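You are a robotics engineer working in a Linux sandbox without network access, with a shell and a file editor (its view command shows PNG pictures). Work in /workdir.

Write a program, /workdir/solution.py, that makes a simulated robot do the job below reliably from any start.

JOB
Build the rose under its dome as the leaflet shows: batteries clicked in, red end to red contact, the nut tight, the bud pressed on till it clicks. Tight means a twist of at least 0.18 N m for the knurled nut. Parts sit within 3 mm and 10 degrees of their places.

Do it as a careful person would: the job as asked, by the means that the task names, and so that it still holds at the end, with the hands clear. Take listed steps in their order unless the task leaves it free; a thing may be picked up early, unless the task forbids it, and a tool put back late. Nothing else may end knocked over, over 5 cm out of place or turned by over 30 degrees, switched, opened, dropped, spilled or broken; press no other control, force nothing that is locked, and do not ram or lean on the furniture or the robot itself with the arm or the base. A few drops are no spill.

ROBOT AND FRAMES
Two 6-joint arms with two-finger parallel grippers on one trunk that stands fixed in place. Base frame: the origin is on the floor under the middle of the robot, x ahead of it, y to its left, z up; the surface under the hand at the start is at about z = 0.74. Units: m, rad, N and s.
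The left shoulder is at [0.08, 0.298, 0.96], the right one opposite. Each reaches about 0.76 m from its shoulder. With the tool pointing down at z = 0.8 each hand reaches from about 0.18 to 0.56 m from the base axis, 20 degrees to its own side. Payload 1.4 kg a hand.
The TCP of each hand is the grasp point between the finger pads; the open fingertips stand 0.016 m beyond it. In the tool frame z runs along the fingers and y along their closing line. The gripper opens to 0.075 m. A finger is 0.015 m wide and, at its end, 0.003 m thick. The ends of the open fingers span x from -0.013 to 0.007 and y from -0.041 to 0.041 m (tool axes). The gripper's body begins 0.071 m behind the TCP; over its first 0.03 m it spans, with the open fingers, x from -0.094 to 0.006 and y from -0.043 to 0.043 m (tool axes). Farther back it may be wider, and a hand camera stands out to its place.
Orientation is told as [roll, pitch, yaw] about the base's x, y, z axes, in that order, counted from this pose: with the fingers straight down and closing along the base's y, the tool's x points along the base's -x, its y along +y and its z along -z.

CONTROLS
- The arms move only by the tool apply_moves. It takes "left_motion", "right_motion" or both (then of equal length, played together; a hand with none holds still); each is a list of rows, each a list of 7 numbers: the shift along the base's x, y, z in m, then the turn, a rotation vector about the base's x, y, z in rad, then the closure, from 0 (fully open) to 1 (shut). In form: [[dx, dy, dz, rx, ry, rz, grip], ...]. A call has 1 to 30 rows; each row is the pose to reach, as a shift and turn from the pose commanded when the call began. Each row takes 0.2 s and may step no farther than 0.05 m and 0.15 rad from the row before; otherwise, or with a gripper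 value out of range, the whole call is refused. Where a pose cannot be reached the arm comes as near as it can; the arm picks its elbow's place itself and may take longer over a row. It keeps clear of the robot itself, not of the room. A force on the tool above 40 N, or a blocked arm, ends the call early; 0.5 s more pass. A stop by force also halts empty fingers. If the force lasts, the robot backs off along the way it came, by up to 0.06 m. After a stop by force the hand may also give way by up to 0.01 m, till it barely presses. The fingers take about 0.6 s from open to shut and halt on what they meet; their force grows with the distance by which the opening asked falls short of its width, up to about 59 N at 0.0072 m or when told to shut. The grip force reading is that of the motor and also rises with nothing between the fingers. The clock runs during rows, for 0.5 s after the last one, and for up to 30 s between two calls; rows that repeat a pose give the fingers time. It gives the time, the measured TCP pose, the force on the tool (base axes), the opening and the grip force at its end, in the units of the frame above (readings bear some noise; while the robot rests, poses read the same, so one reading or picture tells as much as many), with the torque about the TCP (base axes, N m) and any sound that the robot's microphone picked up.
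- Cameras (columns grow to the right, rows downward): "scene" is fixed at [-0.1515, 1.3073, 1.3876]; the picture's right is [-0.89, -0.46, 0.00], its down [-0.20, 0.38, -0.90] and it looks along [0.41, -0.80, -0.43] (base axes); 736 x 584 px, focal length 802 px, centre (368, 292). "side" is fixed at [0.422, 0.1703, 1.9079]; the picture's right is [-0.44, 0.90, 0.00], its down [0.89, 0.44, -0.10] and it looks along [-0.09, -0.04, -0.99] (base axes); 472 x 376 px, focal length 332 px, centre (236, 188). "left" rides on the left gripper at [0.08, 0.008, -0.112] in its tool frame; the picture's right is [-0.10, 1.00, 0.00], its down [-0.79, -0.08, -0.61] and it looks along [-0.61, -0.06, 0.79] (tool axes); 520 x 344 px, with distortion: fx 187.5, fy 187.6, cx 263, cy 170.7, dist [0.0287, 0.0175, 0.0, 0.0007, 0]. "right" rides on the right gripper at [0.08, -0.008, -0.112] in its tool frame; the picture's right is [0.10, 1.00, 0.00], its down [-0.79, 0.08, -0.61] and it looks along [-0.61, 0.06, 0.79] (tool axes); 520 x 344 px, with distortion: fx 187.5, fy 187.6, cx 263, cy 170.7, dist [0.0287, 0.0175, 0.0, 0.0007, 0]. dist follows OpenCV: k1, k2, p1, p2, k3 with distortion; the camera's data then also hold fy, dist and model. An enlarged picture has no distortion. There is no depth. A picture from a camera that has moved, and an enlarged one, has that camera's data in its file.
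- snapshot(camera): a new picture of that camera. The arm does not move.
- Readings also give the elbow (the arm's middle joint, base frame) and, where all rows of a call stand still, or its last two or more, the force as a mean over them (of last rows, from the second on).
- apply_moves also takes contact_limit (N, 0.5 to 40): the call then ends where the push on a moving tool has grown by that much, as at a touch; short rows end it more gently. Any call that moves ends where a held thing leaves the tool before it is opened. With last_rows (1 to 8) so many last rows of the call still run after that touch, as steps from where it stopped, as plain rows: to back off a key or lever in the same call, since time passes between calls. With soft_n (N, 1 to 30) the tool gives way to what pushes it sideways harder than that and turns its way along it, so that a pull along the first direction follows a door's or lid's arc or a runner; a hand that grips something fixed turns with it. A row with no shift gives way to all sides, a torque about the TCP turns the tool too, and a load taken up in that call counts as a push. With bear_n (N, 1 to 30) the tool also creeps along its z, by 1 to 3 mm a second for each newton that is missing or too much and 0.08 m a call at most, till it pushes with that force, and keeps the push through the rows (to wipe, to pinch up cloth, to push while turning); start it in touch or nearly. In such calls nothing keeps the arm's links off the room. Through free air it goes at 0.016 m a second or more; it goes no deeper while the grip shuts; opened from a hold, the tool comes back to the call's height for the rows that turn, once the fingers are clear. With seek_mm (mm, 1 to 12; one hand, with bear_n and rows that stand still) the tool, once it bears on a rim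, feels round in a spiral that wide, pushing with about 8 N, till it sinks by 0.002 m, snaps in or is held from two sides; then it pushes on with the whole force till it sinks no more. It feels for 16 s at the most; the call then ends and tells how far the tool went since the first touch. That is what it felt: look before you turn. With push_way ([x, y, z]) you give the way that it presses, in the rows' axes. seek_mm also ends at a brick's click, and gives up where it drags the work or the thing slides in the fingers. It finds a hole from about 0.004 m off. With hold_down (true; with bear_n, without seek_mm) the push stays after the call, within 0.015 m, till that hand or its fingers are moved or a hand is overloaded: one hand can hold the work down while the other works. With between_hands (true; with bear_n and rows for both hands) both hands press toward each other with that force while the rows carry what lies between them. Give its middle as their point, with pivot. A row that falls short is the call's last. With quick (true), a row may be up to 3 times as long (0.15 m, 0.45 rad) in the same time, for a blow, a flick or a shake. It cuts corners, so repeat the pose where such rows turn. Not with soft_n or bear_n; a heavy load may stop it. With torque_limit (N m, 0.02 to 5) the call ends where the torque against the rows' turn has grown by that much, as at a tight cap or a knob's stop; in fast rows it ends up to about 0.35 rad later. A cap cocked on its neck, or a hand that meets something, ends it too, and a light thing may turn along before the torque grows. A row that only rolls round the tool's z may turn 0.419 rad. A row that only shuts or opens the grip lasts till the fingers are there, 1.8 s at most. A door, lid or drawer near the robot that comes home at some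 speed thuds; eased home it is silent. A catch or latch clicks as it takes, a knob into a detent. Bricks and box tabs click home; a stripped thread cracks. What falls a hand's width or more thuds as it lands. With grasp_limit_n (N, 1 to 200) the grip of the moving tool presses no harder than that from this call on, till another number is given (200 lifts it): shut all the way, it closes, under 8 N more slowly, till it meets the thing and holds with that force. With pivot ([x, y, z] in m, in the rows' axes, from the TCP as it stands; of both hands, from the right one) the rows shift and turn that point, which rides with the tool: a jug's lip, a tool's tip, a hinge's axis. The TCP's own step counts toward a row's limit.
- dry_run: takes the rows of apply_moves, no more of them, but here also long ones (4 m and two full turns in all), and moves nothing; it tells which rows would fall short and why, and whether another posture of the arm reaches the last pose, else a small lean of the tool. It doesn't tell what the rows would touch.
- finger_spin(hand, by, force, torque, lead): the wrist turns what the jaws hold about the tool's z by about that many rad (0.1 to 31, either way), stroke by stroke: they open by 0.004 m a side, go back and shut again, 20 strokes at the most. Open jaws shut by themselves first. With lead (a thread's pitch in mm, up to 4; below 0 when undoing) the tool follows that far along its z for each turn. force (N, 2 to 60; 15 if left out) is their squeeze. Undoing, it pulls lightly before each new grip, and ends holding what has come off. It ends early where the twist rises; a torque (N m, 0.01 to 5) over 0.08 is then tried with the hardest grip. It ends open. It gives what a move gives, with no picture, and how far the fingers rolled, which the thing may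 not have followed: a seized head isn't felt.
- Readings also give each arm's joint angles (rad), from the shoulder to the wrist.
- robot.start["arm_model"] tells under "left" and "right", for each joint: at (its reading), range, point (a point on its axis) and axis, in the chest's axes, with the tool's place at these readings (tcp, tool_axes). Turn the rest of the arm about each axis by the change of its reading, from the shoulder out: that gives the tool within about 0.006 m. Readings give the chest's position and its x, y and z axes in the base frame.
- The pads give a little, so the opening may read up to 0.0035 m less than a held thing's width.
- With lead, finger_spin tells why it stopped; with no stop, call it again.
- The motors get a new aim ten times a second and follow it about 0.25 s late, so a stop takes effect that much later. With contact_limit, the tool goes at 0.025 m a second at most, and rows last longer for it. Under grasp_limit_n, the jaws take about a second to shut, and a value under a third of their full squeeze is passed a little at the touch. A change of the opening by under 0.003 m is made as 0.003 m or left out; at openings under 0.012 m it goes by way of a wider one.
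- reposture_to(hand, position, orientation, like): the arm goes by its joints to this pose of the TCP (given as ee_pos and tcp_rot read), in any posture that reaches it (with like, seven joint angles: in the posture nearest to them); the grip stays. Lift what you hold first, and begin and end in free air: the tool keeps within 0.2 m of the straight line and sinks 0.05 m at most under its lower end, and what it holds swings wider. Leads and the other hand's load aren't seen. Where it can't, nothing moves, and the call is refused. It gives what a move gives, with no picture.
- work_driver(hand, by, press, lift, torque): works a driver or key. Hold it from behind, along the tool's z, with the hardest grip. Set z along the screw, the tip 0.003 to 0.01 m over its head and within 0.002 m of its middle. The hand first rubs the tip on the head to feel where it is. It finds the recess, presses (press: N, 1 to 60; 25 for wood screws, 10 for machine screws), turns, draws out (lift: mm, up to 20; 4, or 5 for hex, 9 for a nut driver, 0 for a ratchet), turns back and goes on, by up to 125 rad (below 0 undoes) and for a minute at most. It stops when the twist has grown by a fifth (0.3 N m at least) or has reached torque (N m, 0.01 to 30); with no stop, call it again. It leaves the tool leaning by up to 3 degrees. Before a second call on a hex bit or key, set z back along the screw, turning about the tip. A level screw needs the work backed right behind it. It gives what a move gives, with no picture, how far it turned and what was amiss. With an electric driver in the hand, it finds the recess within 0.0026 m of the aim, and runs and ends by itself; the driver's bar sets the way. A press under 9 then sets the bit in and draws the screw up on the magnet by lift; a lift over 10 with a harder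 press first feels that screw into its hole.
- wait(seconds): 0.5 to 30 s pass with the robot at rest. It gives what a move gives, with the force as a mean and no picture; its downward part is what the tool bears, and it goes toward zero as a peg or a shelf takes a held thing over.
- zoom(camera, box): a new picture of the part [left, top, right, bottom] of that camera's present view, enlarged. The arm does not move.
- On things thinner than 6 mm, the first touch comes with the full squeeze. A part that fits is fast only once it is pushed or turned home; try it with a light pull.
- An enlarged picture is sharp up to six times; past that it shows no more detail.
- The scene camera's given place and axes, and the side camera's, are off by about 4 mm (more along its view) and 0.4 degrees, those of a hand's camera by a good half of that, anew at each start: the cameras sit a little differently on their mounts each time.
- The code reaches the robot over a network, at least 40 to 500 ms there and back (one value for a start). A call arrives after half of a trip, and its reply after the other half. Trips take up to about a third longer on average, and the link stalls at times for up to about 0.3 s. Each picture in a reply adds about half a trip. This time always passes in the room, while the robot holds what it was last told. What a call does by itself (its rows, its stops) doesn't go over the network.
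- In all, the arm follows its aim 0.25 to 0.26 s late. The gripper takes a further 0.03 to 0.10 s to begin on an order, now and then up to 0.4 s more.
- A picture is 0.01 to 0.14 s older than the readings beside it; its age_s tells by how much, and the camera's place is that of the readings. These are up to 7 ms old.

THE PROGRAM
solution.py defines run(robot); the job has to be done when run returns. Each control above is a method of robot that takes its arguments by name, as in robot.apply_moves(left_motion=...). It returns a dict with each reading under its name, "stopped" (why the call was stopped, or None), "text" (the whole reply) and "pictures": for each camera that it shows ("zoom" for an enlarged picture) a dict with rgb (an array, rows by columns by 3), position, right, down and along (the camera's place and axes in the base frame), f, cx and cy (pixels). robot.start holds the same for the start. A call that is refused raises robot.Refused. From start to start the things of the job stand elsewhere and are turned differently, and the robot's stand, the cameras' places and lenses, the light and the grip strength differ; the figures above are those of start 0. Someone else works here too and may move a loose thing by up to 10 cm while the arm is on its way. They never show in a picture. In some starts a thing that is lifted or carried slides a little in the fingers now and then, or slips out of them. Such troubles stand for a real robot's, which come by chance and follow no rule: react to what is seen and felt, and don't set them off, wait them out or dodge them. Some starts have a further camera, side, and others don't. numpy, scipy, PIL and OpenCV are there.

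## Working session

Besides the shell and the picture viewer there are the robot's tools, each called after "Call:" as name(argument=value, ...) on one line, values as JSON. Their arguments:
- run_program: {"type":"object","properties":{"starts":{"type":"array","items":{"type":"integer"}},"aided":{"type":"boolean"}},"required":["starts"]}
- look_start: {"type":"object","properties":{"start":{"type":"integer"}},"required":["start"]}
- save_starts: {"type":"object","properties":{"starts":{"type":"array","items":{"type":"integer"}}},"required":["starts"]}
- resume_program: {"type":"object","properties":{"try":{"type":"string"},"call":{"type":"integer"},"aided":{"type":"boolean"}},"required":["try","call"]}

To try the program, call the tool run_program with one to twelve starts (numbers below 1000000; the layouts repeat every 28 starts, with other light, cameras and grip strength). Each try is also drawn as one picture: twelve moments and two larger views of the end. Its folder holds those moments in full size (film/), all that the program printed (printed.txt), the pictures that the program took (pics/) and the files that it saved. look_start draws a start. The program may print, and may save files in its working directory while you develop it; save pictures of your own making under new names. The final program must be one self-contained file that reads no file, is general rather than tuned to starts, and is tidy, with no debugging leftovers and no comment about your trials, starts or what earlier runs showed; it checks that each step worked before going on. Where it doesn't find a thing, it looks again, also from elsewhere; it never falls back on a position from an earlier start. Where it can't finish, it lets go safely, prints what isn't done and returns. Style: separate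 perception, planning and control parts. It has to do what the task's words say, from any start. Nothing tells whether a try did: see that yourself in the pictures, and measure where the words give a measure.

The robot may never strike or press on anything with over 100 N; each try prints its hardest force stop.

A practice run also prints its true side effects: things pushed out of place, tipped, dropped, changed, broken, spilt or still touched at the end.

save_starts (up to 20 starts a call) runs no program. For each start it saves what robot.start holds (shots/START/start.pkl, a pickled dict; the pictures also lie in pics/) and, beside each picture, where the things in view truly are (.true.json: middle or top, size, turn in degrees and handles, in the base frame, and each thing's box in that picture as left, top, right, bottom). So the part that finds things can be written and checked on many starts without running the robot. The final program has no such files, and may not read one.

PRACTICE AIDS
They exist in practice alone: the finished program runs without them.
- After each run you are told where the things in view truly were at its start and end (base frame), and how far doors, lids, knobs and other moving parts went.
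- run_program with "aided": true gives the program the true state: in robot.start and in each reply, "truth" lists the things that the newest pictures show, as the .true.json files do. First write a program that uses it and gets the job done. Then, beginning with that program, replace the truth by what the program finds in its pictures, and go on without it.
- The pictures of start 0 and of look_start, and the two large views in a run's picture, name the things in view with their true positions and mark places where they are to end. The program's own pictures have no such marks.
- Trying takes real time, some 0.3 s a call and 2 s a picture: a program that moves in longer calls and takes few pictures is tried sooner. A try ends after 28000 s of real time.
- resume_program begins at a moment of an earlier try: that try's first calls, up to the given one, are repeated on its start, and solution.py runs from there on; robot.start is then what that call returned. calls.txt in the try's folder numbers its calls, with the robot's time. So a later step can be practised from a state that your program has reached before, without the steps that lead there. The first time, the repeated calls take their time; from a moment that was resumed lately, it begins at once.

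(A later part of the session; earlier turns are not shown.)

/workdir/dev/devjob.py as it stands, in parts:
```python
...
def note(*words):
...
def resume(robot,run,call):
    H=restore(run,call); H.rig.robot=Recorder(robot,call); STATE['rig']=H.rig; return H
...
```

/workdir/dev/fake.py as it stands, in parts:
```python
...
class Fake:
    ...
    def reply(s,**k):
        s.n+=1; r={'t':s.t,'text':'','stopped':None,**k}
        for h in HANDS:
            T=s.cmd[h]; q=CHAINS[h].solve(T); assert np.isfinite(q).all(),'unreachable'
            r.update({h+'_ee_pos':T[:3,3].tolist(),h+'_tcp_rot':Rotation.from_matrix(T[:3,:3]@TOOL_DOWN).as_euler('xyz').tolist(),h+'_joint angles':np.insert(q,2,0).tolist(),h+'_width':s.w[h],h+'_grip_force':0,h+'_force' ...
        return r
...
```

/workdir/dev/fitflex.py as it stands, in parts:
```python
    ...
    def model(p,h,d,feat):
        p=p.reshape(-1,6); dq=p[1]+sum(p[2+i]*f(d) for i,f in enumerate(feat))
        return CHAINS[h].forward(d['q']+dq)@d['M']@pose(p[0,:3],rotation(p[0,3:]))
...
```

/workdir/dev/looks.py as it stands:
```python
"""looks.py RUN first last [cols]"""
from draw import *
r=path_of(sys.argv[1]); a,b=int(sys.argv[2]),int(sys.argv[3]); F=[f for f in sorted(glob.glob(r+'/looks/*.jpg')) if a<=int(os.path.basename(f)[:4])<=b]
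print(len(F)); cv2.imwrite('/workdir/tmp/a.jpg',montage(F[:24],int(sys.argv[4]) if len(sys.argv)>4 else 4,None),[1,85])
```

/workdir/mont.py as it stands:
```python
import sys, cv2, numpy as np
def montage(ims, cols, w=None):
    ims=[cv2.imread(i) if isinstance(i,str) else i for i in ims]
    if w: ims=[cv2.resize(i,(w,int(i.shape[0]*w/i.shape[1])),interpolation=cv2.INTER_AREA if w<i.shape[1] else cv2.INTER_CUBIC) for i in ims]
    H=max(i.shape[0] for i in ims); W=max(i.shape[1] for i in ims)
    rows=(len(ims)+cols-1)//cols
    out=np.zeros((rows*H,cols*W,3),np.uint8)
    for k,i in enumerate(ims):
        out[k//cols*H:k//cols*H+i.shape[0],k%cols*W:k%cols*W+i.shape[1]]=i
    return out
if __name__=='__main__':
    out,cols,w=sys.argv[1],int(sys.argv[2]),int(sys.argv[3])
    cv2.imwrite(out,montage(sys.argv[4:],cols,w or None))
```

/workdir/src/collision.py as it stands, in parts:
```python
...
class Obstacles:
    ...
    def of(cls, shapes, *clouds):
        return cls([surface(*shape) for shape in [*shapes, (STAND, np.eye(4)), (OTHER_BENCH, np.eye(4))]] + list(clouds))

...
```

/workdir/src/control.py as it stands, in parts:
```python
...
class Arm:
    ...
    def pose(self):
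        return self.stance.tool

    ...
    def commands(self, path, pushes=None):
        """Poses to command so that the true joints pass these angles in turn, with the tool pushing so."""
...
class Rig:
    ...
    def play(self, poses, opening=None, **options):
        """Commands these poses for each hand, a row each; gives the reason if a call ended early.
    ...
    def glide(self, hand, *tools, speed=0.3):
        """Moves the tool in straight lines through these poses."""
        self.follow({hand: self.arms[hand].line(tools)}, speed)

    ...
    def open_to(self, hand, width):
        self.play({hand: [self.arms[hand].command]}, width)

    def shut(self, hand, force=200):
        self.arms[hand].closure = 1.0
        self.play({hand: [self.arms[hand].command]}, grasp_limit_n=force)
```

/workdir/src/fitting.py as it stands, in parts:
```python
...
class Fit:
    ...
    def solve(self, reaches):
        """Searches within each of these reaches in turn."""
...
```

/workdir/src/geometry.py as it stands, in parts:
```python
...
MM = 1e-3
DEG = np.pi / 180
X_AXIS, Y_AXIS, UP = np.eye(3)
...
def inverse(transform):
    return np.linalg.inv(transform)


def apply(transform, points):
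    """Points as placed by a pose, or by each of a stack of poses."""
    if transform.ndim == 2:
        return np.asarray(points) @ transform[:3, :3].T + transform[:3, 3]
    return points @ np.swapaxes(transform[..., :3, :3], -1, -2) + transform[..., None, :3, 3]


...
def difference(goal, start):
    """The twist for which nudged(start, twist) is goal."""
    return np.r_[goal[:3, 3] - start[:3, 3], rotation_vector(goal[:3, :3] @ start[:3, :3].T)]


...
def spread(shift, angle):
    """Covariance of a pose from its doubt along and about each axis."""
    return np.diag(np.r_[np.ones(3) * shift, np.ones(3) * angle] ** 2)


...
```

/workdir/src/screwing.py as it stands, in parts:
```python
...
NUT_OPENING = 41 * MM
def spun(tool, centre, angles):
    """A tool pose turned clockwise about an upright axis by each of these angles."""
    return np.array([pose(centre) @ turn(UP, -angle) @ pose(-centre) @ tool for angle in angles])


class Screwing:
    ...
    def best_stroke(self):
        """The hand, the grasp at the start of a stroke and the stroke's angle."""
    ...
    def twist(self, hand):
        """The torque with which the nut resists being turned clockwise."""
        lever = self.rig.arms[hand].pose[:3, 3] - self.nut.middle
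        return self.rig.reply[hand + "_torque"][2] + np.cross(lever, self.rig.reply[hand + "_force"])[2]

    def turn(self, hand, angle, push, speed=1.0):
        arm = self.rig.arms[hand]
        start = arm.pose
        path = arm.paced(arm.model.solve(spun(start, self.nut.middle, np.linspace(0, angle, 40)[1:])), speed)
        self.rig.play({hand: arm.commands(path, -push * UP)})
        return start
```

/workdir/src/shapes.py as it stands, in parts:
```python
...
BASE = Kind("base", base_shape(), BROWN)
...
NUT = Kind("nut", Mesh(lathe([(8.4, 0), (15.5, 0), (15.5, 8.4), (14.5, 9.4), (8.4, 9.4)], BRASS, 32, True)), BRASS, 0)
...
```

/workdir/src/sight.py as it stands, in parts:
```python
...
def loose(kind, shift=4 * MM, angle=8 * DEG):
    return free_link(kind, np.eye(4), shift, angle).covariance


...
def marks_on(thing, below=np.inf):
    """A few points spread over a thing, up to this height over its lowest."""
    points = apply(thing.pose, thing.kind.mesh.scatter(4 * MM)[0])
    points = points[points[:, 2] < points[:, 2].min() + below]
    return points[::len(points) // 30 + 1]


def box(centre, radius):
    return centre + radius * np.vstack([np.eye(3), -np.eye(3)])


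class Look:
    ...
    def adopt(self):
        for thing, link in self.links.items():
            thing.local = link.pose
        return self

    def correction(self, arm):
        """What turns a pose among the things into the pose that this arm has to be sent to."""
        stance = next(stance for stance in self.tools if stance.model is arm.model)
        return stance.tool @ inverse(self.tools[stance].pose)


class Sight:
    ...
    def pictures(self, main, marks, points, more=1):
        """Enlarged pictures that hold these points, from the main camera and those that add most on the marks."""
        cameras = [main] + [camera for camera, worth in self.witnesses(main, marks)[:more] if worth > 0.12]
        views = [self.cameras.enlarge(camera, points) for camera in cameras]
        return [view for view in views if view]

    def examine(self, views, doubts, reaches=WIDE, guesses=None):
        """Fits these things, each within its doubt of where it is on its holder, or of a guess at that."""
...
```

```bash
cd /workdir && cat runs/016_start2/notes.txt | cut -c1-200 | tail -45; echo; cat runs/018_start2/notes.txt | cut -c1-200; cat solution.py; tail -30 runs/016_start2/calls.txt | cut -c1-120
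```

```text
[121] lowered [0. 0. 0.] [ 0.2 -0.2 6.3] 12.0
[123] snap 13 [0. 0.5 0.1] snap
[127] DONE battery 0.76 d[0.1 -0.2 -0.3 1deg] t None right/scene
[127] PLAN battery right 4.8 16.0
[130] before pick battery 0.73 d[-0.9 -0.1 -0.6 0deg] right/scene
[131] at grasp [0.3 -1.1 1.5 0deg]
[132] shut 12.4 54.3
[135] hold battery 0.74 d[0.8 -0.4 -0.9 1deg] right/scene
[135] seat 0.6 11.2 0.0
[139] aim battery 0.73 d[0.1 0.1 -0.1 1deg] base 0.70 d[-0.3 -0.9 0.0 0deg] right/scene
[139] hover [ 0. -0. 18.9]
[141] lowered [0. 0. 0.] [-0.8 -0.2 6.5] 12.0
[143] snap 13 [ 1.1 -0. -0.2] snap
[147] DONE battery 0.71 d[-0.0 -0.1 -0.2 0deg] t None right/scene
[147] PLAN cover right 200.0 1.0
[150] before pick cover 0.89 d[-0.4 -0.0 0.3 0deg] right/scene
[151] at grasp [-0.0 -0.5 1.0 0deg]
[152] shut 31.3 54.0
[155] hold cover 0.87 d[0.4 -0.2 -0.7 0deg] right/scene
[155] seat 0.0 1.0 0.0
[159] aim cover 0.86 d[0.1 -0.2 -0.3 0deg] base 0.64 d[-0.2 -0.2 0.0 0deg] right/scene
[159] hover [-0.6 -0. 31. ]
[161] lowered [0. 0. 0.] [ 0.1 -0.4 16. ] 24.0
[162] down [ 0. -0. 0.7] 0.0
[166] DONE cover 0.84 d[0.5 0.4 -0.0 0deg] t None right/scene
[166] PLAN nut right 0.4 16.2
[169] before pick nut 0.80 d[-0.3 -0.2 0.1 1deg] right/scene
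[170] at grasp [0.1 0.7 0.8 0deg]
[171] shut 29.4 53.2
[174] hold nut 0.79 d[-1.2 -0.3 3.6 1deg] right/scene
[174] seat 0.0 16.2 0.0
[179] aim nut 0.78 d[-0.2 0.0 0.2 1deg] base 0.74 d[0.6 0.5 -0.0 0deg] right/scene/side
[179] hover [-2.7 -0.1 15.8]
[184] lowered [-0.5 0.6 4.9]
[186] pushed [-0.6 0.7 5.1]
[186] stroke 65.0
[187] first turned 32.6 dz -1.1 twist 0.24 [0.03, -0.01, 0.08] [-7.4, -3.6, 3.8]
[188] first turned 32.5 dz -0.1 twist 0.76 [-0.07, -0.07, 0.1] [-5.3, -1.1, 3.0]
[191] see nut 0.78 d[0.3 -0.1 -0.8 2deg] base 0.78 d[-0.8 -0.5 0.0 0deg] [ 0.1 -0.5 49. ] right/scene
[195] see nut 0.76 d[-0.2 0.6 -0.1 0deg] base 0.76 d[-0.1 0.5 -0.0 1deg] [-0.1 0.1 48.9] right/scene
[195] best right 240.0 11.0
[198] see nut 0.79 d[0.0 0.0 -0.0 0deg] base 0.75 d[0.6 -0.5 0.1 1deg] [-0.1 0.1 48.9] right/scene
[201] turn turned 119.5 dz -1.3 twist 0.15 [0.03, 0.05, 0.04] [-2.4, 0.0, 2.4]
[202] turn turned 119.8 dz -1.3 twist 0.68 [0.0, 0.02, 0.03] [-1.2, 1.1, 2.2]
[208] see nut 0.75 d[0.1 -0.1 -1.0 0deg] base 0.69 d[0.2 0.4 -0.1 1deg] [ 0.1 0. 47.9] right/scene/side

[209] see nut 0.79 d[0.0 0.1 -1.0 0deg] base 0.62 d[0.2 0.3 0.0 0deg] [-0.1 0.2 47.9] right/scene
[212] turn turned 59.8 dz -1.1 twist 0.07 lag6 8 [0.02, -0.07, 0.07] [-7.8, -2.2, 3.3] 13.8
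[213] turn turned 59.9 dz -0.7 twist 0.08 lag6 4 [-0.07, 0.0, 0.08] [-1.9, 0.3, 3.2] 13.1
[214] turn turned 59.8 dz -0.7 twist 0.04 lag6 7 [-0.08, 0.06, 0.05] [5.3, 1.1, 2.4] 13.6
[215] turn turned 59.8 dz -0.1 twist 0.08 lag6 7 [0.05, 0.01, 0.09] [2.7, -0.2, 2.3] 13.3
[220] see nut 0.76 d[0.1 -0.2 -1.0 0deg] base 0.63 d[-0.1 -0.3 -0.0 1deg] [ 0.1 -0. 46.9] right/scene/side
[225] turn turned 59.9 dz -0.6 twist 0.08 lag6 2 [0.0, -0.03, 0.07] [-4.2, -1.3, 2.6] 13.8
[226] turn turned 59.6 dz -0.8 twist 0.05 lag6 8 [-0.07, -0.06, 0.04] [-5.5, -0.9, 2.5] 13.0
[227] turn turned 59.5 dz -0.6 twist 0.05 lag6 11 [-0.08, 0.08, 0.06] [7.2, 1.4, 1.4] 13.5
[228] turn turned 59.2 dz -0.1 twist 0.08 lag6 16 [0.04, 0.1, 0.09] [5.6, -0.8, 0.2] 13.6
[233] see nut 0.77 d[0.0 -0.0 -0.9 0deg] base 0.66 d[0.1 0.7 -0.1 1deg] [ 0.1 -0. 46. ] right/scene/side
[238] turn turned 59.8 dz -1.1 twist 0.06 lag6 4 [-0.03, 0.01, 0.05] [-3.9, -1.3, 2.4] 8.4
[239] turn turned 59.9 dz -1.2 twist 0.04 lag6 5 [-0.08, 0.01, 0.04] [1.0, 0.6, 3.6] 7.1
[240] turn turned 59.4 dz -0.9 twist 0.00 lag6 10 [0.06, -0.06, 0.0] [2.9, 0.9, 0.6] 14.9
[241] turn turned 59.5 dz 0.3 twist 0.08 lag6 13 [0.0, -0.14, 0.08] [1.7, -2.0, 2.8] 14.4
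[246] see nut 0.75 d[-0.1 0.0 -1.0 0deg] base 0.65 d[0.2 0.1 -0.0 2deg] [ 0. -0. 45.] right/scene/side
[251] turn turned 59.5 dz -1.3 twist 0.06 lag6 11 [-0.06, -0.02, 0.06] [-3.1, -0.4, 3.4] 8.9
[252] turn turned 59.2 dz -1.4 twist 0.12 lag6 12 [-0.01, 0.01, 0.12] [-4.2, -1.4, 2.1] 7.5
[253] turn turned 54.3 dz -1.1 twist 0.02 lag6 1 [-0.04, 0.01, 0.0] [2.6, -0.7, 1.0] 7.3
[254] turn turned 59.8 dz -8.3 twist 0.08 lag6 11 [0.0, 0.01, 0.0] [3.0, -1.0, -1.5] 8.2
[259] see nut 0.47 d[-0.2 0.1 -0.2 1deg] base 0.47 d[-0.4 0.4 -0.0 2deg] [-0.3 0.1 44.8] right/scene/side
[264] turn turned 59.1 dz -3.2 twist 0.18 lag6 14 [-0.04, -0.06, 0.17] [-7.4, -2.4, 3.1] 10.7
[265] turn turned 58.6 dz -1.4 twist 0.16 lag6 19 [0.04, -0.05, 0.16] [0.2, 0.1, 3.1] 9.5
[266] turn turned 60.3 dz -1.3 twist 0.02 lag6 -0 [0.05, -0.06, 0.04] [-0.4, -1.1, 1.5] 0.4
[267] turn turned 60.1 dz -7.4 twist 0.13 lag6 3 [-0.04, -0.02, 0.03] [3.6, -1.6, -0.5] 41.9
[272] see nut 0.68 d[0.2 -0.1 -0.4 2deg] base 0.66 d[0.0 -0.3 -0.1 0deg] [ 0.1 -0. 44.3] right/scene/side
[277] tight3 turned 1.6 dz 1.0 twist 0.15 lag6 22 [-0.05, 0.15, 0.14] [-1.3, -2.2, 1.8] 54.0
[278] tight3 turned 2.2 dz -0.5 twist 0.18 lag6 15 [0.01, 0.14, 0.17] [-0.4, -3.1, 2.8] 53.9
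[279] tight3 turned 2.1 dz -0.2 twist 0.16 lag6 18 [0.03, 0.19, 0.14] [-1.9, -3.4, 2.7] 53.8
[280] tight3 turned 2.3 dz -0.2 twist 0.14 lag6 9 [0.09, -0.09, 0.11] [-2.8, -3.0, 1.5] 54.7
[281] tight3 turned 2.6 dz 0.1 twist 0.13 lag6 6 [0.12, -0.16, 0.09] [-3.4, -1.6, 2.4] 54.2
[282] tight3 turned 2.0 dz 0.3 twist 0.25 lag6 18 [0.04, -0.04, 0.21] [-3.1, -3.0, 2.9] 54.6
[283] tight3 turned 2.7 dz -0.7 twist 0.23 lag6 6 [0.13, -0.14, 0.2] [-2.2, -1.4, 2.9] 54.0
[284] tight3 turned 2.9 dz 0.1 twist 0.19 lag6 4 [0.07, -0.06, 0.16] [-1.8, -0.7, 3.6] 54.0
[285] tight3 turned 2.4 dz 0.1 twist 0.14 lag6 8 [0.01, 0.03, 0.09] [-2.6, -2.1, 3.5] 53.5
[290] see nut 0.28 d[-1.4 -0.8 -1.1 7deg] base 0.20 d[-0.7 1.8 0.2 2deg] [-0.7 -0.9 43.3] right/scene/side
[292] tight20 turned 1.7 dz -0.5 twist 0.29 lag6 24 [0.07, -0.01, 0.25] [-2.1, -2.2, 18.7] 54.3
[293] tight20 turned 1.6 dz -0.5 twist 0.33 lag6 22 [0.13, -0.1, 0.28] [-2.5, -2.2, 18.9] 54.2
[294] tight20 turned 1.6 dz -0.6 twist 0.38 lag6 21 [0.1, -0.14, 0.33] [-2.4, -3.2, 18.4] 53.9
[295] tight20 turned 2.2 dz -0.1 twist 0.22 lag6 10 [0.06, -0.04, 0.18] [-2.0, -3.0, 19.2] 53.8
[296] tight20 turned 1.9 dz -0.3 twist 0.16 lag6 10 [-0.05, -0.02, 0.13] [-1.7, -1.7, 19.2] 54.4
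[297] tight20 turned 2.0 dz -0.1 twist 0.25 lag6 10 [-0.02, -0.02, 0.21] [-2.3, -2.0, 18.7] 53.9
[298] tight20 turned 1.9 dz -0.2 twist 0.40 lag6 10 [0.18, -0.27, 0.34] [-3.2, -3.8, 18.7] 53.6
[299] tight20 turned 1.3 dz -0.6 twist 0.27 lag6 18 [0.03, -0.04, 0.23] [-2.1, -2.7, 18.3] 53.9
[300] tight20 turned 1.7 dz -0.1 twist 0.43 lag6 11 [0.19, -0.35, 0.37] [-3.3, -2.7, 18.9] 53.5
[305] see nut 0.22 d[1.9 1.5 -0.3 5deg] base 0.21 d[-0.5 3.2 -0.0 1deg] [ 1.5 0.9 43. ] right/scene/side
import sys; sys.path.insert(0,'/workdir/dev')
from devjob import *
from screwing import Screwing,spun,NUT_OPENING
def run(robot):
    H=resume(robot,'016_start2',205); rig=H.rig; nut=H.bench.of(NUT)[0]; base=H.bench.of(BASE)[0]; S=Screwing(H,nut,base)
    hand,g,ang=S.best_stroke(); arm=H.arms[hand]
    def rep(tag,t0): note(tag,'turned %.1f'%(-difference(arm.pose,t0)[5]/DEG),'dz',arm.pose[2,3]-t0[2,3],'twist %.2f'%S.twist(hand),'lag6 %.0f'%(arm.stance.lag[5]*1e3),rig.reply[hand+'_torque'],rig.reply[hand+'_force'],rig.reply[hand+'_grip_force'],rig.heard)
    def see(doubt):
        look=H.sight.examine(H.sight.pictures(hand,marks_on(nut),box(nut.middle,.085),2),{base:spread([2*MM,2*MM,.3*MM],[3e-3,3e-3,5*DEG]),nut:loose(NUT,doubt,3*DEG)}); look.adopt(); note('see',look,nut,base,apply(inverse(base.pose),nut.pose[:3,3])); return look
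    H.reach(hand,backed(pose(nut.pose[:3,3])@g,.012),.047); look=see(MM); rig.glide(hand,look.correction(arm)@pose(nut.pose[:3,3])@g)
    for k in range(7):
        rig.shut(hand,12); done=0
        for j in range(4):
            t0=S.turn(hand,ang/4,3); rep('turn',t0); done+=ang/4; tw=S.twist(hand)
            if tw>.2: break
        rig.play({hand:arm.commands([arm.joints])}); rig.open_to(hand,.047); look=see(MM); save(H,rig,'nut_stroke')
        S.turn(hand,-done,0); rig.glide(hand,look.correction(arm)@pose(nut.pose[:3,3])@g)
        if tw>.2 or nut.local[2,3]<.0444: break
    save(H,rig,'nut_down')
    for push in (3,20):
        rig.shut(hand,200)
        for j in range(9): t0=S.turn(hand,3*DEG,push,.1); rep('tight%d'%push,t0)
        rig.play({hand:arm.commands([arm.joints]*3)}); rig.open_to(hand,.047); see(MM)
179 215.4 s zoom
180 217.3 s apply_moves
181 218.8 s apply_moves
182 220.4 s apply_moves
183 222.1 s apply_moves
184 224.0 s apply_moves
185 225.7 s apply_moves
186 226.6 s apply_moves
187 228.9 s apply_moves
188 231.1 s apply_moves
189 232.1 s apply_moves
190 232.4 s zoom
191 232.8 s zoom
192 235.2 s apply_moves
193 237.0 s apply_moves
194 237.3 s zoom
195 237.7 s zoom
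196 242.4 s apply_moves
197 242.7 s zoom
198 243.1 s zoom
199 245.0 s apply_moves
200 246.6 s apply_moves
201 251.2 s apply_moves
202 255.8 s apply_moves
203 256.8 s apply_moves
204 258.0 s apply_moves
205 259.6 s apply_moves
206 259.9 s zoom
207 260.4 s zoom
208 260.8 s zoom
```

View /workdir/start0/pics/000_scene.png

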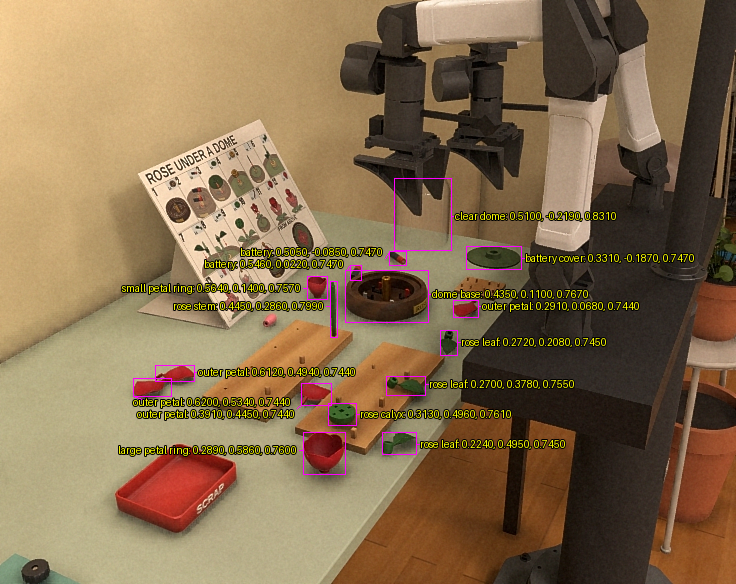

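```bash
cd /workdir && cat dev/draw.py; export OMP_NUM_THREADS=1; cd dev; python looks.py 018_start2 240 310 3
```

```text
from harness import *
sys.path.insert(0,'/workdir')
from mont import montage
from fitting import *
def overlay(v,items,size=400,pad=0.15,focus=None,others=(),text='',draw=True):
    """items: (mesh,pose)"""
    P=v.project(np.vstack([apply(T,m.points) for m,T in items]) if focus is None else focus); lo,hi=np.maximum(P.min(0),0),np.minimum(P.max(0),v.size); c=(lo+hi)/2; h=max((hi-lo).max(),10)*(0.5+pad); k=size/2/h
    A=np.array([[k,0,size/2-k*c[0]],[0,k,size/2-k*c[1]]])
    if v.camera in HANDS: A=-A; A[:,2]+=size
    im=cv2.warpAffine(v.rgb[:,:,::-1].copy(),A,(size,size),flags=cv2.INTER_CUBIC); im=(255*(im/255.)**0.75).astype(np.uint8)
    for i,(m,T) in enumerate(items if draw else []):
        o=Outline(v,m,[Link(T)],[x for j,x in enumerate(items) if j!=i]+list(others),most=300)
        for p,sil in zip(o.pixels@A[:,:2].T+A[:,2],o.silhouette): cv2.circle(im,tuple(np.round(p*8).astype(int)),5,(255,255,0) if sil else (0,255,255),-1,cv2.LINE_AA,3)
    cv2.putText(im,text,(3,14),0,.45,(0,0,0),3); cv2.putText(im,text,(3,14),0,.45,(255,255,255),1)
    return im
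def sheet_out(ims,cols,name='a'): cv2.imwrite(f'/workdir/tmp/{name}.jpg',montage(ims,cols,None),[1,88])
15
```

View /workdir/tmp/a.jpg

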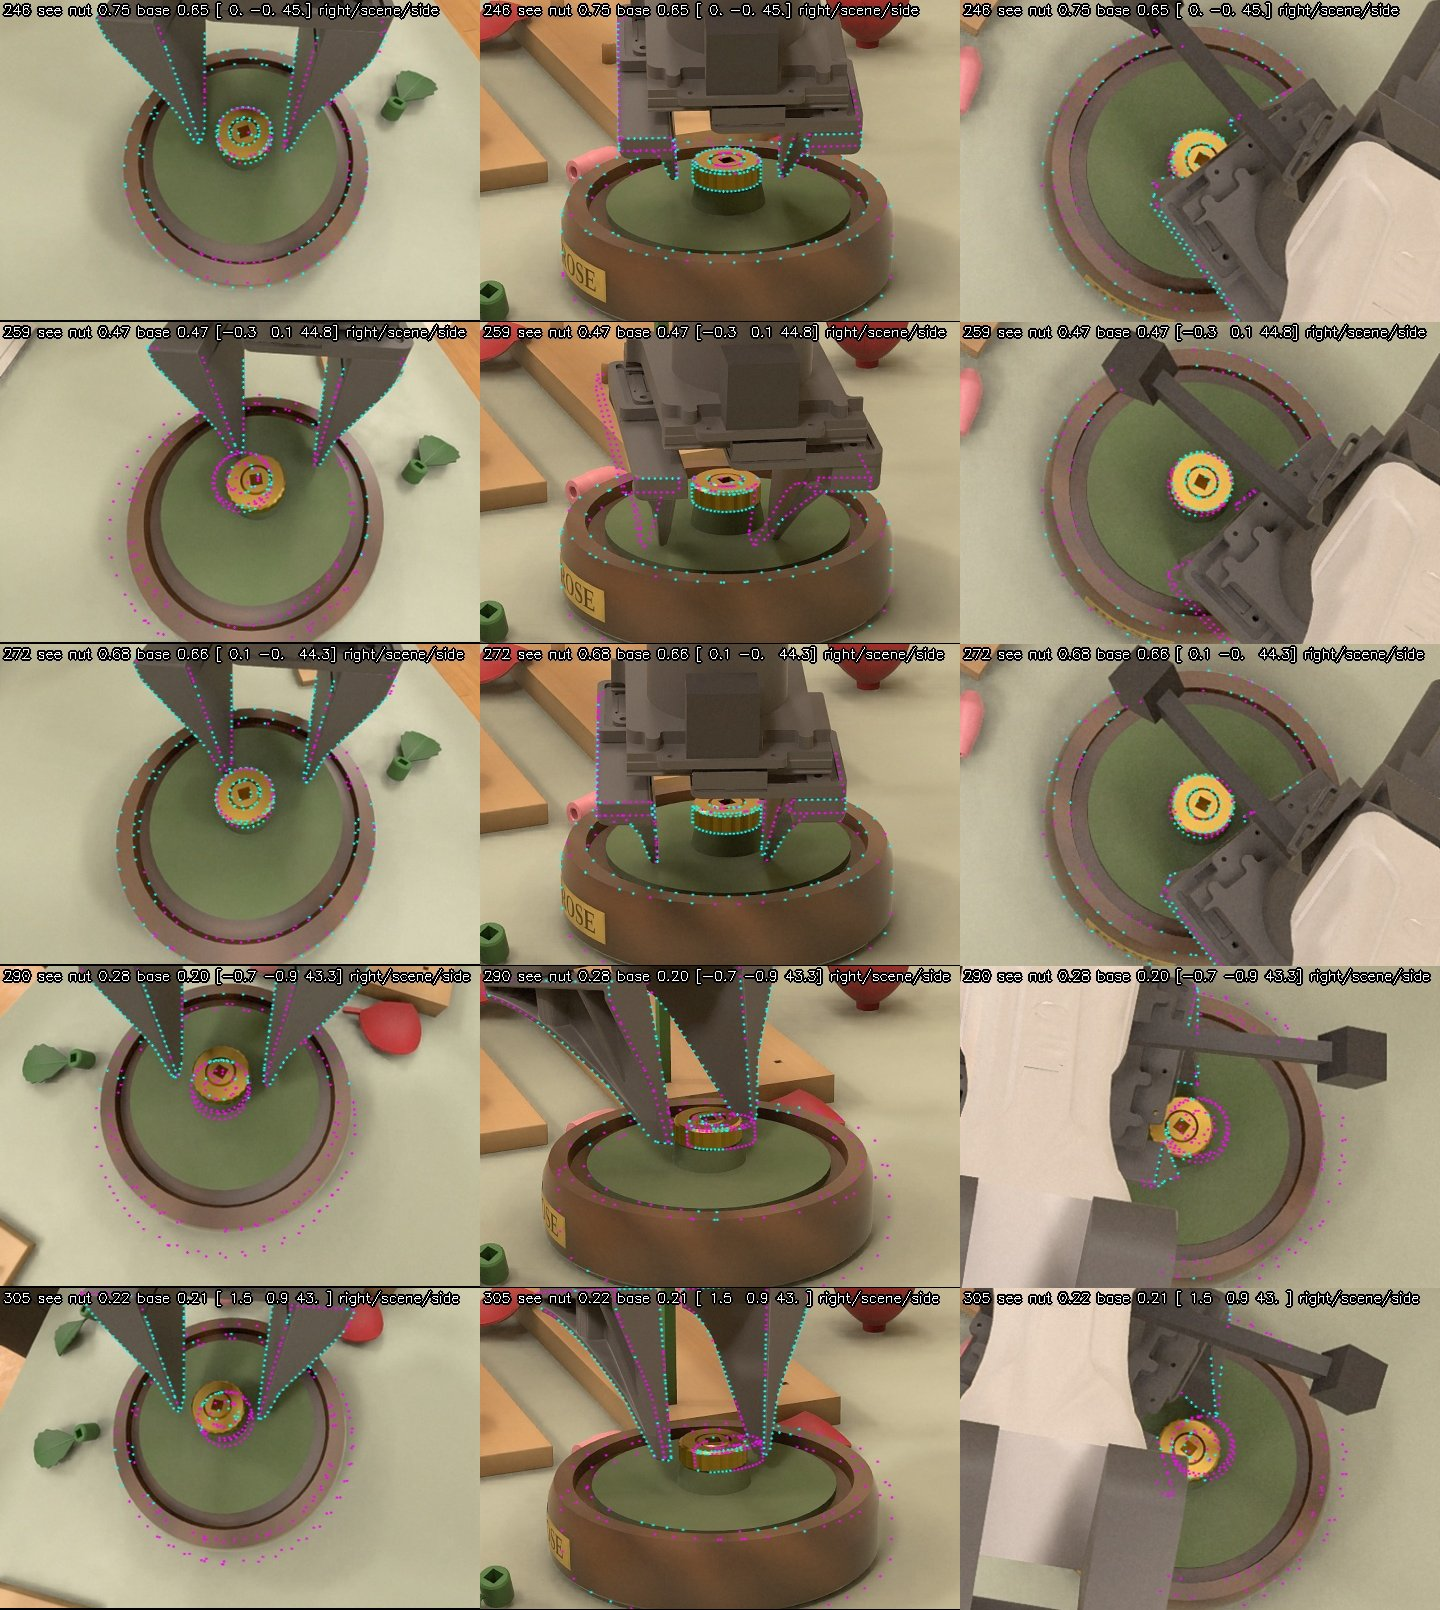

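```bash
cd /workdir && cat > solution.py <<'EOF'
import sys; sys.path.insert(0,'/workdir/dev')
from devjob import *
from screwing import Screwing,spun,NUT_OPENING
def run(robot):
    H=resume(robot,'018_start2',246); rig=H.rig; nut=H.bench.of(NUT)[0]; base=H.bench.of(BASE)[0]; S=Screwing(H,nut,base)
    hand,g,ang=S.best_stroke(); arm=H.arms[hand]
    def see(doubt):
        look=H.sight.examine(H.sight.pictures(hand,marks_on(nut),box(nut.middle,.085),2),{base:spread([2*MM,2*MM,.3*MM],[3e-3,3e-3,5*DEG]),nut:loose(NUT,doubt,3*DEG)}); look.adopt(); note('see',look,nut,base,apply(inverse(base.pose),nut.pose[:3,3])); return look
    done=ang
    for k in range(2):
        S.turn(hand,-done,0); look=see(MM); rig.glide(hand,look.correction(arm)@pose(nut.pose[:3,3])@g); rig.shut(hand,200)
        start=arm.pose; push=-25*UP; done=0
        rig.play({hand:arm.commands([arm.joints]*5,np.linspace(.2,1,5)[:,None]*push)}); note('pressed',difference(arm.pose,start),S.twist(hand))
        while done<ang:
            step=6*DEG if S.twist(hand)<.2 else 3*DEG
            rig.play({hand:arm.commands(arm.model.solve(spun(start,nut.middle,done+step*np.array([.5,1,1]))),push)}); done+=step
            d=difference(arm.pose,start); tw=S.twist(hand)
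            note('cmd %.0f got %.1f twist %.2f tz %.2f'%(done/DEG,-d[5]/DEG,tw,rig.reply[hand+'_torque'][2]),d[:3],rig.reply[hand+'_force'],arm.width,rig.heard)
            if tw>1.3 or 'crack' in rig.heard: break
        rig.play({hand:arm.commands([arm.joints]*4,np.linspace(.75,0,4)[:,None]*push)}); rig.open_to(hand,.047); see(MM)
        if tw>1.3 or 'crack' in rig.heard: break
EOF
```

```text
(no output)
```

Call:
resume_program(try="018_start2", call=246)

```text
start 2: the program ran to its end; ended at 541 s after 135 calls; force stops 0; side effects: rs deck is still touched; rs nut is still touched; picture: runs/019_start2/film.png
truly, at the start (base frame, m): dome base middle [0.461, -0.224, 0.767], turned -85.0 degrees; battery cover middle [0.395, -0.491, 0.747], turned 11.0 degrees; rose stem middle [0.488, -0.065, 0.799], turned -90.0 degrees; rose leaf middle [0.295, 0.12, 0.75], turned -45.0 degrees; rose leaf middle [0.327, -0.245, 0.745], turned -153.0 degrees; rose leaf middle [0.297, -0.142, 0.745], turned -113.0 degrees; rose calyx middle [0.358, -0.035, 0.761], turned 80.0 degrees; outer petal middle [0.445, 0.133, 0.751], turned 3.0 degrees; outer petal middle [0.538, -0.116, 0.744], turned 6.0 degrees; outer petal middle [0.62, 0.167, 0.744], turned 25.0 degrees; outer petal middle [0.468, 0.267, 0.744], turned -143.0 degrees; large petal ring middle [0.662, 0.05, 0.76], turned -166.0 degrees; small petal ring middle [0.274, 0.204, 0.757], turned -85.0 degrees; clear dome middle [0.58, -0.509, 0.831], turned 139.0 degrees; battery middle [0.607, -0.21, 0.747], turned 106.0 degrees; battery middle [0.508, -0.344, 0.747], turned -39.0 degrees
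truly, at the end (base frame, m): dome base middle [0.462, -0.224, 0.767], turned -85.0 degrees; battery cover middle [0.463, -0.223, 0.777], turned -31.0 degrees; rose stem middle [0.488, -0.065, 0.799], turned -90.0 degrees; rose leaf middle [0.295, 0.12, 0.75], turned -45.0 degrees; rose leaf middle [0.327, -0.245, 0.745], turned -153.0 degrees; rose leaf middle [0.297, -0.142, 0.745], turned -113.0 degrees; rose calyx middle [0.358, -0.035, 0.761], turned 80.0 degrees; outer petal middle [0.445, 0.133, 0.751], turned 3.0 degrees; outer petal middle [0.538, -0.116, 0.744], turned 6.0 degrees; outer petal middle [0.62, 0.167, 0.744], turned 25.0 degrees; outer petal middle [0.468, 0.267, 0.744], turned -143.0 degrees; large petal ring middle [0.662, 0.05, 0.76], turned -166.0 degrees; small petal ring middle [0.274, 0.204, 0.757], turned -85.0 degrees; clear dome middle [0.58, -0.509, 0.831], turned 139.0 degrees; knurled nut middle [0.462, -0.224, 0.789], turned -26.0 degrees; lamp bud middle [0.441, -0.097, 0.748], turned 96.0 degrees
```

```bash
cd /workdir && cut -c1-130 runs/019_start2/notes.txt
```

```text
[251] see nut 0.75 d[0.1 0.2 0.0 0deg] base 0.61 d[-0.0 -0.2 0.0 2deg] [ 0.1 0.2 45.1] right/scene/side
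[254] pressed [-2.3 1.3 -2.3 1deg] 43.2
[255] cmd 6 got 5.8 twist 0.08 tz 0.08 [-2.5 1.3 -2.2] [-0.5, -0.3, 22.6] 29.7
[256] cmd 12 got 11.7 twist 0.03 tz 0.03 [-1. 2.1 -1.5] [-1.3, -1.1, 23.3] 29.7
[257] cmd 18 got 17.7 twist 0.04 tz 0.04 [ 0.2 1.6 -1.3] [-1.6, -0.8, 23.4] 29.7
[258] cmd 24 got 23.6 twist 0.04 tz 0.04 [ 0.6 2.2 -1.5] [-1.6, -0.5, 23.3] 29.7
[259] cmd 30 got 30.1 twist 0.06 tz 0.06 [ 0.1 1.7 -1.8] [-1.8, -1.2, 22.1] 29.7
[260] cmd 36 got 35.8 twist 0.06 tz 0.06 [-0.1 1.6 -2. ] [-2.3, 0.0, 23.4] 29.7
[261] cmd 42 got 41.8 twist 0.05 tz 0.05 [-0. 1.9 -2.1] [0.3, 0.7, 24.1] 29.7
[262] cmd 48 got 47.4 twist 0.09 tz 0.08 [-0.4 2.3 -2.4] [-2.1, -0.2, 23.0] 29.7
[263] cmd 54 got 53.4 twist 0.09 tz 0.08 [-0.5 2.2 -2.7] [-2.3, -0.2, 22.8] 29.7
[264] cmd 60 got 59.9 twist 0.06 tz 0.05 [ 0.2 2.1 -2.9] [-3.1, -0.6, 22.2] 29.7
[265] cmd 66 got 65.6 twist 0.08 tz 0.07 [ 0.1 1.8 -3.1] [-3.4, -0.4, 22.8] 29.7
[266] cmd 72 got 71.1 twist 0.12 tz 0.11 [-0.1 2. -3.1] [-2.0, 0.9, 23.0] 29.7
[267] cmd 78 got 76.7 twist 0.20 tz 0.19 [ 0.1 1.9 -3.5] [-3.5, -0.5, 21.9] 29.7
[268] cmd 84 got 81.5 twist 0.32 tz 0.31 [-0.2 1.4 -3.9] [-2.9, 1.7, 22.3] 29.7
[269] cmd 87 got 85.2 twist 0.28 tz 0.27 [ 0.1 1.6 -3.9] [-5.0, -0.1, 22.3] 29.7
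[270] cmd 90 got 88.1 twist 0.24 tz 0.23 [ 0.1 1.5 -4.2] [-4.2, 0.8, 22.7] 29.7
[271] cmd 93 got 91.0 twist 0.21 tz 0.20 [ 0.2 1.5 -4. ] [-4.3, -0.8, 22.7] 29.7
[272] cmd 96 got 93.6 twist 0.29 tz 0.28 [ 0.4 1.3 -4.2] [-3.6, 0.2, 22.8] 29.7
[273] cmd 99 got 96.3 twist 0.29 tz 0.28 [ 0.5 1.3 -4.1] [-4.3, -0.2, 21.7] 29.7
[274] cmd 102 got 99.2 twist 0.30 tz 0.30 [ 0.4 1.3 -4.3] [-1.3, 0.0, 22.8] 29.7
[275] cmd 105 got 102.0 twist 0.39 tz 0.39 [ 0.4 1.1 -4.3] [-1.1, 0.3, 23.5] 29.7
[276] cmd 108 got 105.7 twist 0.32 tz 0.31 [ 0.7 1.2 -5. ] [-4.0, -0.2, 22.1] 29.7
[277] cmd 111 got 108.5 twist 0.34 tz 0.33 [ 0.8 1.3 -5.4] [-3.9, 0.6, 21.8] 29.7
[278] cmd 114 got 111.7 twist 0.29 tz 0.29 [ 1.5 1.6 -5.3] [2.6, 3.3, 23.0] 29.7
[279] cmd 117 got 114.2 twist 0.33 tz 0.33 [ 2. 1.1 -5.7] [-0.8, 0.8, 21.3] 29.4
[280] cmd 120 got 117.4 twist 0.34 tz 0.33 [ 2.9 1.5 -5.8] [-4.0, 1.4, 20.9] 29.4
[281] cmd 123 got 119.3 twist 0.47 tz 0.46 [ 3.4 0.9 -5.4] [4.1, 2.9, 21.9] 29.4
[282] cmd 126 got 122.4 twist 0.45 tz 0.45 [ 3. 1.2 -5.9] [2.5, 2.0, 22.4] 29.4
[283] cmd 129 got 125.7 twist 0.40 tz 0.40 [ 2.9 0.7 -6.5] [-0.1, 0.9, 21.9] 29.4
[284] cmd 132 got 129.0 twist 0.39 tz 0.39 [ 3.4 0.4 -6.8] [-1.6, 0.8, 20.9] 29.7
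[285] cmd 135 got 132.0 twist 0.41 tz 0.41 [ 3.4 0.3 -7.2] [3.5, 1.3, 21.6] 29.7
[286] cmd 138 got 134.8 twist 0.40 tz 0.39 [ 3.7 0.2 -7.9] [1.7, 1.9, 21.9] 29.7
[287] cmd 141 got 138.3 twist 0.38 tz 0.38 [ 3.6 -0.7 -8. ] [1.7, 0.3, 22.1] 29.7
[288] cmd 144 got 141.0 twist 0.38 tz 0.38 [ 3.9 -0.8 -8.4] [2.2, 0.8, 22.4] 29.7
[289] cmd 147 got 143.7 twist 0.42 tz 0.42 [ 4. -1.1 -8.4] [1.3, 0.8, 21.0] 29.7
[290] cmd 150 got 146.3 twist 0.46 tz 0.45 [ 4.3 -1.3 -8.3] [2.2, 1.5, 22.4] 29.7
[291] cmd 153 got 149.0 twist 0.57 tz 0.56 [ 3.8 -1.2 -9. ] [-1.5, 1.6, 20.7] 29.7
[292] cmd 156 got 152.0 twist 0.63 tz 0.62 [ 3.7 -1.6 -8.9] [3.0, 1.3, 21.8] 30.0
[293] cmd 159 got 155.1 twist 0.57 tz 0.56 [ 4.1 -2.1 -9.1] [1.7, 1.0, 22.7] 30.0
[294] cmd 162 got 158.5 twist 0.48 tz 0.48 [ 4.5 -2.5 -8.9] [2.0, 0.0, 21.7] 30.0
[295] cmd 165 got 162.2 twist 0.38 tz 0.37 [ 5.1 -3.1 -9.2] [2.2, 1.3, 20.6] 30.0
[296] cmd 168 got 165.5 twist 0.36 tz 0.35 [ 5.1 -3.7 -9.2] [1.1, 0.5, 20.6] 30.0
[297] cmd 171 got 168.7 twist 0.34 tz 0.33 [ 5. -3.9 -9.2] [1.1, 0.6, 21.8] 29.7
[298] cmd 174 got 171.1 twist 0.47 tz 0.46 [ 4.7 -4.2 -9.4] [1.3, 0.3, 22.4] 30.0
[299] cmd 177 got 173.5 twist 0.52 tz 0.50 [ 4.8 -4.5 -9.4] [2.3, 1.6, 21.6] 29.7
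[300] cmd 180 got 176.4 twist 0.56 tz 0.55 [ 4.3 -4.6 -9.6] [2.6, 0.9, 20.8] 30.0
[301] cmd 183 got 179.8 twist 0.52 tz 0.52 [ 4.5 -5. -9.9] [0.3, 0.5, 21.3] 30.0
[302] cmd 186 got -176.9 twist 0.55 tz 0.53 [ 4.3 -5.5 -9.8] [3.3, 0.1, 21.4] 30.0
[303] cmd 189 got -173.0 twist 0.38 tz 0.36 [ 4.3 -6.5 -9.6] [2.9, -0.2, 21.6] 30.0
[304] cmd 192 got -169.7 twist 0.39 tz 0.37 [ 4.3 -7.6 -9.9] [3.3, 0.3, 20.5] 29.7
[305] cmd 195 got -167.4 twist 0.44 tz 0.42 [ 3.7 -7. -9.8] [2.6, 0.1, 20.2] 30.0
[306] cmd 198 got -164.8 twist 0.54 tz 0.52 [ 3.3 -6.6 -9.8] [3.4, -0.8, 19.8] 30.0
[307] cmd 201 got -162.0 twist 0.60 tz 0.58 [ 3.1 -7.4 -9.9] [3.4, -0.2, 21.3] 30.0
[308] cmd 204 got -158.7 twist 0.56 tz 0.53 [ 3.3 -8.7 -10.1] [3.0, 0.3, 20.5] 30.0
[309] cmd 207 got -154.7 twist 0.32 tz 0.31 [ 3.2 -9.9 -10.1] [1.7, -2.1, 21.1] 29.7
[310] cmd 210 got -151.4 twist 0.31 tz 0.30 [ 2.5 -9.8 -10.2] [1.5, -0.8, 20.6] 29.4
[311] cmd 213 got -148.2 twist 0.46 tz 0.42 [ 0.3 -10.9 -11. ] [4.1, -2.0, 20.8] 29.4
[312] cmd 216 got -145.8 twist 0.43 tz 0.42 [ 0.4 -11.1 -10.5] [1.2, -3.9, 21.3] 29.4
[313] cmd 219 got -143.2 twist 0.46 tz 0.45 [ 0.9 -12. -10. ] [1.4, -3.0, 20.9] 29.2
[314] cmd 222 got -136.6 twist 0.04 tz 0.04 [ 2.3 -22.2 -13.7] [0.0, -0.6, 0.0] 0.0
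[315] cmd 228 got -130.4 twist 0.08 tz 0.06 [ 0.9 -22.7 -14.8] [1.1, -5.0, 22.5] 0.0
[316] cmd 234 got -124.4 twist 0.06 tz 0.04 [ 1.2 -22.7 -15.1] [1.2, -3.5, 22.9] 0.0
[317] cmd 240 got -118.2 twist 0.10 tz 0.05 [ 1.2 -22.8 -15. ] [2.7, -2.9, 22.0] 0.0
[318] cmd 246 got -113.0 twist 0.12 tz 0.07 [ 1.3 -23.6 -14.8] [2.5, -2.3, 21.2] 0.0
[323] see nut 0.68 d[-0.1 -0.0 -0.4 0deg] base 0.64 d[-0.3 2.5 -0.1 1deg] [ 0. 0.2 44.6] right/side/scene
[328] see nut 0.72 d[-0.3 -0.2 -0.2 1deg] base 0.65 d[0.7 -0.2 -0.1 0deg] [-0.3 0. 44.5] right/scene/side
[331] pressed [-4.0 1.0 -5.2 2deg] -60.2
[332] cmd 6 got 5.6 twist 0.07 tz 0.02 [-3.5 2.2 -4.8] [-1.3, -1.7, 24.6] 0.0
[333] cmd 12 got 11.8 twist 0.13 tz 0.06 [-2.6 2.6 -4.5] [-1.5, -2.8, 25.7] 0.0
[334] cmd 18 got 18.1 twist 0.03 tz -0.01 [-2.9 2.3 -4.3] [0.9, -1.7, 23.3] 0.0
[335] cmd 24 got 24.1 twist 0.13 tz 0.05 [-3.8 2.8 -4.6] [-0.4, -3.0, 24.6] 0.0
[336] cmd 30 got 30.3 twist 0.12 tz 0.03 [-4.5 2.5 -4.7] [-2.1, -3.0, 23.9] 0.0
[337] cmd 36 got 36.3 twist 0.13 tz 0.06 [-5.3 2.9 -4.5] [-2.1, -2.2, 25.4] 0.0
[338] cmd 42 got 42.2 twist 0.12 tz 0.03 [-5.7 2.9 -4.6] [-1.9, -2.9, 23.6] 0.0
[339] cmd 48 got 48.2 twist 0.09 tz 0.04 [-6.1 3.5 -4.5] [-1.8, -1.6, 23.7] 0.0
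[340] cmd 54 got 54.0 twist 0.11 tz 0.05 [-6.6 4. -4.6] [-3.1, -1.4, 23.5] 0.0
[341] cmd 60 got 59.9 twist 0.15 tz 0.08 [-6.4 4.2 -4.5] [-3.6, -1.7, 24.4] 0.0
[342] cmd 66 got 65.5 twist 0.17 tz 0.07 [-6.8 4.1 -5. ] [-3.7, -2.6, 23.2] 0.0
[343] cmd 72 got 71.8 twist 0.09 tz 0.02 [-6.9 5.1 -4.6] [-2.6, -1.7, 23.9] 0.0
[344] cmd 78 got 77.7 twist 0.12 tz 0.03 [-7.2 5.1 -4.7] [-4.0, -2.2, 24.6] 0.0
[345] cmd 84 got 83.3 twist 0.17 tz 0.08 [-7.6 5.3 -5.2] [-3.1, -2.2, 24.0] 0.0
[346] cmd 90 got 89.3 twist 0.14 tz 0.05 [-7.6 5.5 -5.2] [-4.4, -2.1, 24.8] 0.0
[347] cmd 96 got 95.1 twist 0.12 tz 0.04 [-7.4 5.7 -5.2] [-4.2, -1.7, 24.5] 0.0
[348] cmd 102 got 101.2 twist 0.04 tz 0.03 [-7.4 6.3 -4.9] [-2.4, 0.5, 24.8] 0.0
[349] cmd 108 got 105.4 twist 0.27 tz 0.25 [-7.6 7. -4.9] [-4.6, 0.7, 22.9] 0.0
[350] cmd 111 got 108.8 twist 0.24 tz 0.20 [-7.5 8.4 -4.8] [-4.5, 0.2, 22.9] 0.0
[351] cmd 114 got 111.2 twist 0.34 tz 0.37 [-7.6 9.1 -5.1] [-2.8, 2.2, 24.2] 0.0
[352] cmd 117 got 113.8 twist 0.27 tz 0.36 [-7.7 9.8 -5.1] [-0.5, 3.1, 24.7] 0.0
[353] cmd 120 got 116.7 twist 0.28 tz 0.34 [-7.9 11.3 -5. ] [-0.5, 2.4, 25.0] 0.0
[354] cmd 123 got 119.5 twist 0.41 tz 0.38 [-7.6 12.1 -5.2] [-5.1, 1.3, 25.0] 0.0
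[355] cmd 126 got 122.5 twist 0.39 tz 0.37 [-7.6 13.1 -5.1] [-5.1, 1.8, 24.1] 0.0
[356] cmd 129 got 124.9 twist 0.38 tz 0.40 [-7.2 14. -5. ] [-3.4, 2.7, 24.7] 0.0
[357] cmd 132 got 129.4 twist 0.10 tz 0.17 [-6.8 15.9 -4.8] [-1.4, 3.5, 23.4] 0.0
[358] cmd 138 got 134.8 twist 0.22 tz 0.31 [-5.9 18.2 -4.9] [-1.9, 4.6, 24.3] 0.0
[359] cmd 141 got 138.3 twist 0.22 tz 0.27 [-5.4 19.6 -5. ] [-3.1, 4.2, 24.3] 0.0
[360] cmd 144 got 140.5 twist 0.31 tz 0.41 [-5.3 20.4 -5. ] [-1.2, 4.7, 24.6] 0.0
[361] cmd 147 got 143.6 twist 0.17 tz 0.31 [-4.7 21.6 -4.8] [-0.1, 5.5, 24.0] 0.0
[362] cmd 153 got 150.1 twist 0.07 tz 0.24 [-2.8 24.4 -4.7] [-0.4, 7.2, 23.8] 0.0
[363] cmd 159 got 156.0 twist 0.11 tz 0.29 [-1.1 26.4 -4.8] [0.6, 7.1, 24.1] 0.0
[364] cmd 165 got 161.7 twist 0.08 tz 0.23 [ 0.8 28.1 -4.7] [-0.1, 7.4, 23.4] 0.0
[365] cmd 171 got 167.2 twist 0.09 tz 0.25 [ 2.4 29.9 -4.6] [0.0, 8.4, 22.9] 0.0
[366] cmd 177 got 173.3 twist 0.06 tz 0.16 [ 4.6 30.9 -4.4] [-1.8, 9.0, 23.1] 0.0
[367] cmd 183 got 179.4 twist 0.05 tz 0.15 [ 7.2 32.4 -4.4] [-1.0, 9.4, 24.0] 0.0
[368] cmd 189 got -174.0 twist 0.04 tz 0.12 [ 9. 33.1 -4.4] [-2.0, 11.9, 25.0] 0.0
[369] cmd 195 got -168.1 twist 0.02 tz 0.12 [11.8 33.8 -4.3] [-0.4, 11.2, 22.9] 0.0
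[370] cmd 201 got -162.1 twist -0.01 tz 0.07 [14.3 34.3 -4. ] [-0.3, 12.2, 22.9] 0.0
[371] cmd 207 got -156.8 twist 0.08 tz 0.15 [16.9 34.6 -4.7] [0.2, 12.9, 22.6] 0.0
[372] cmd 213 got -150.9 twist 0.09 tz 0.11 [19.4 34.8 -4.2] [-0.3, 12.8, 21.5] 0.0
[373] cmd 219 got -145.4 twist 0.05 tz 0.11 [20.8 34.6 -5.3] [1.4, 14.8, 22.8] 0.0
[374] cmd 225 got -139.9 twist -0.02 tz 0.08 [22.4 34.6 -5.2] [2.9, 14.7, 20.7] 0.0
[375] cmd 231 got -134.3 twist 0.02 tz 0.06 [24.6 34.3 -4.9] [2.3, 15.1, 20.2] 0.0
[376] cmd 237 got -128.5 twist -0.04 tz 0.02 [26.9 33.6 -4.3] [4.0, 16.0, 18.7] 0.0
[377] cmd 243 got -122.5 twist 0.06 tz 0.09 [29.3 32.5 -3.9] [4.2, 14.9, 18.3] 0.0
[381] see nut 0.81 d[-0.5 0.4 -0.1 0deg] base 0.56 d[0.2 -2.3 0.1 0deg] [-0.9 0.4 44.3] right/scene
```

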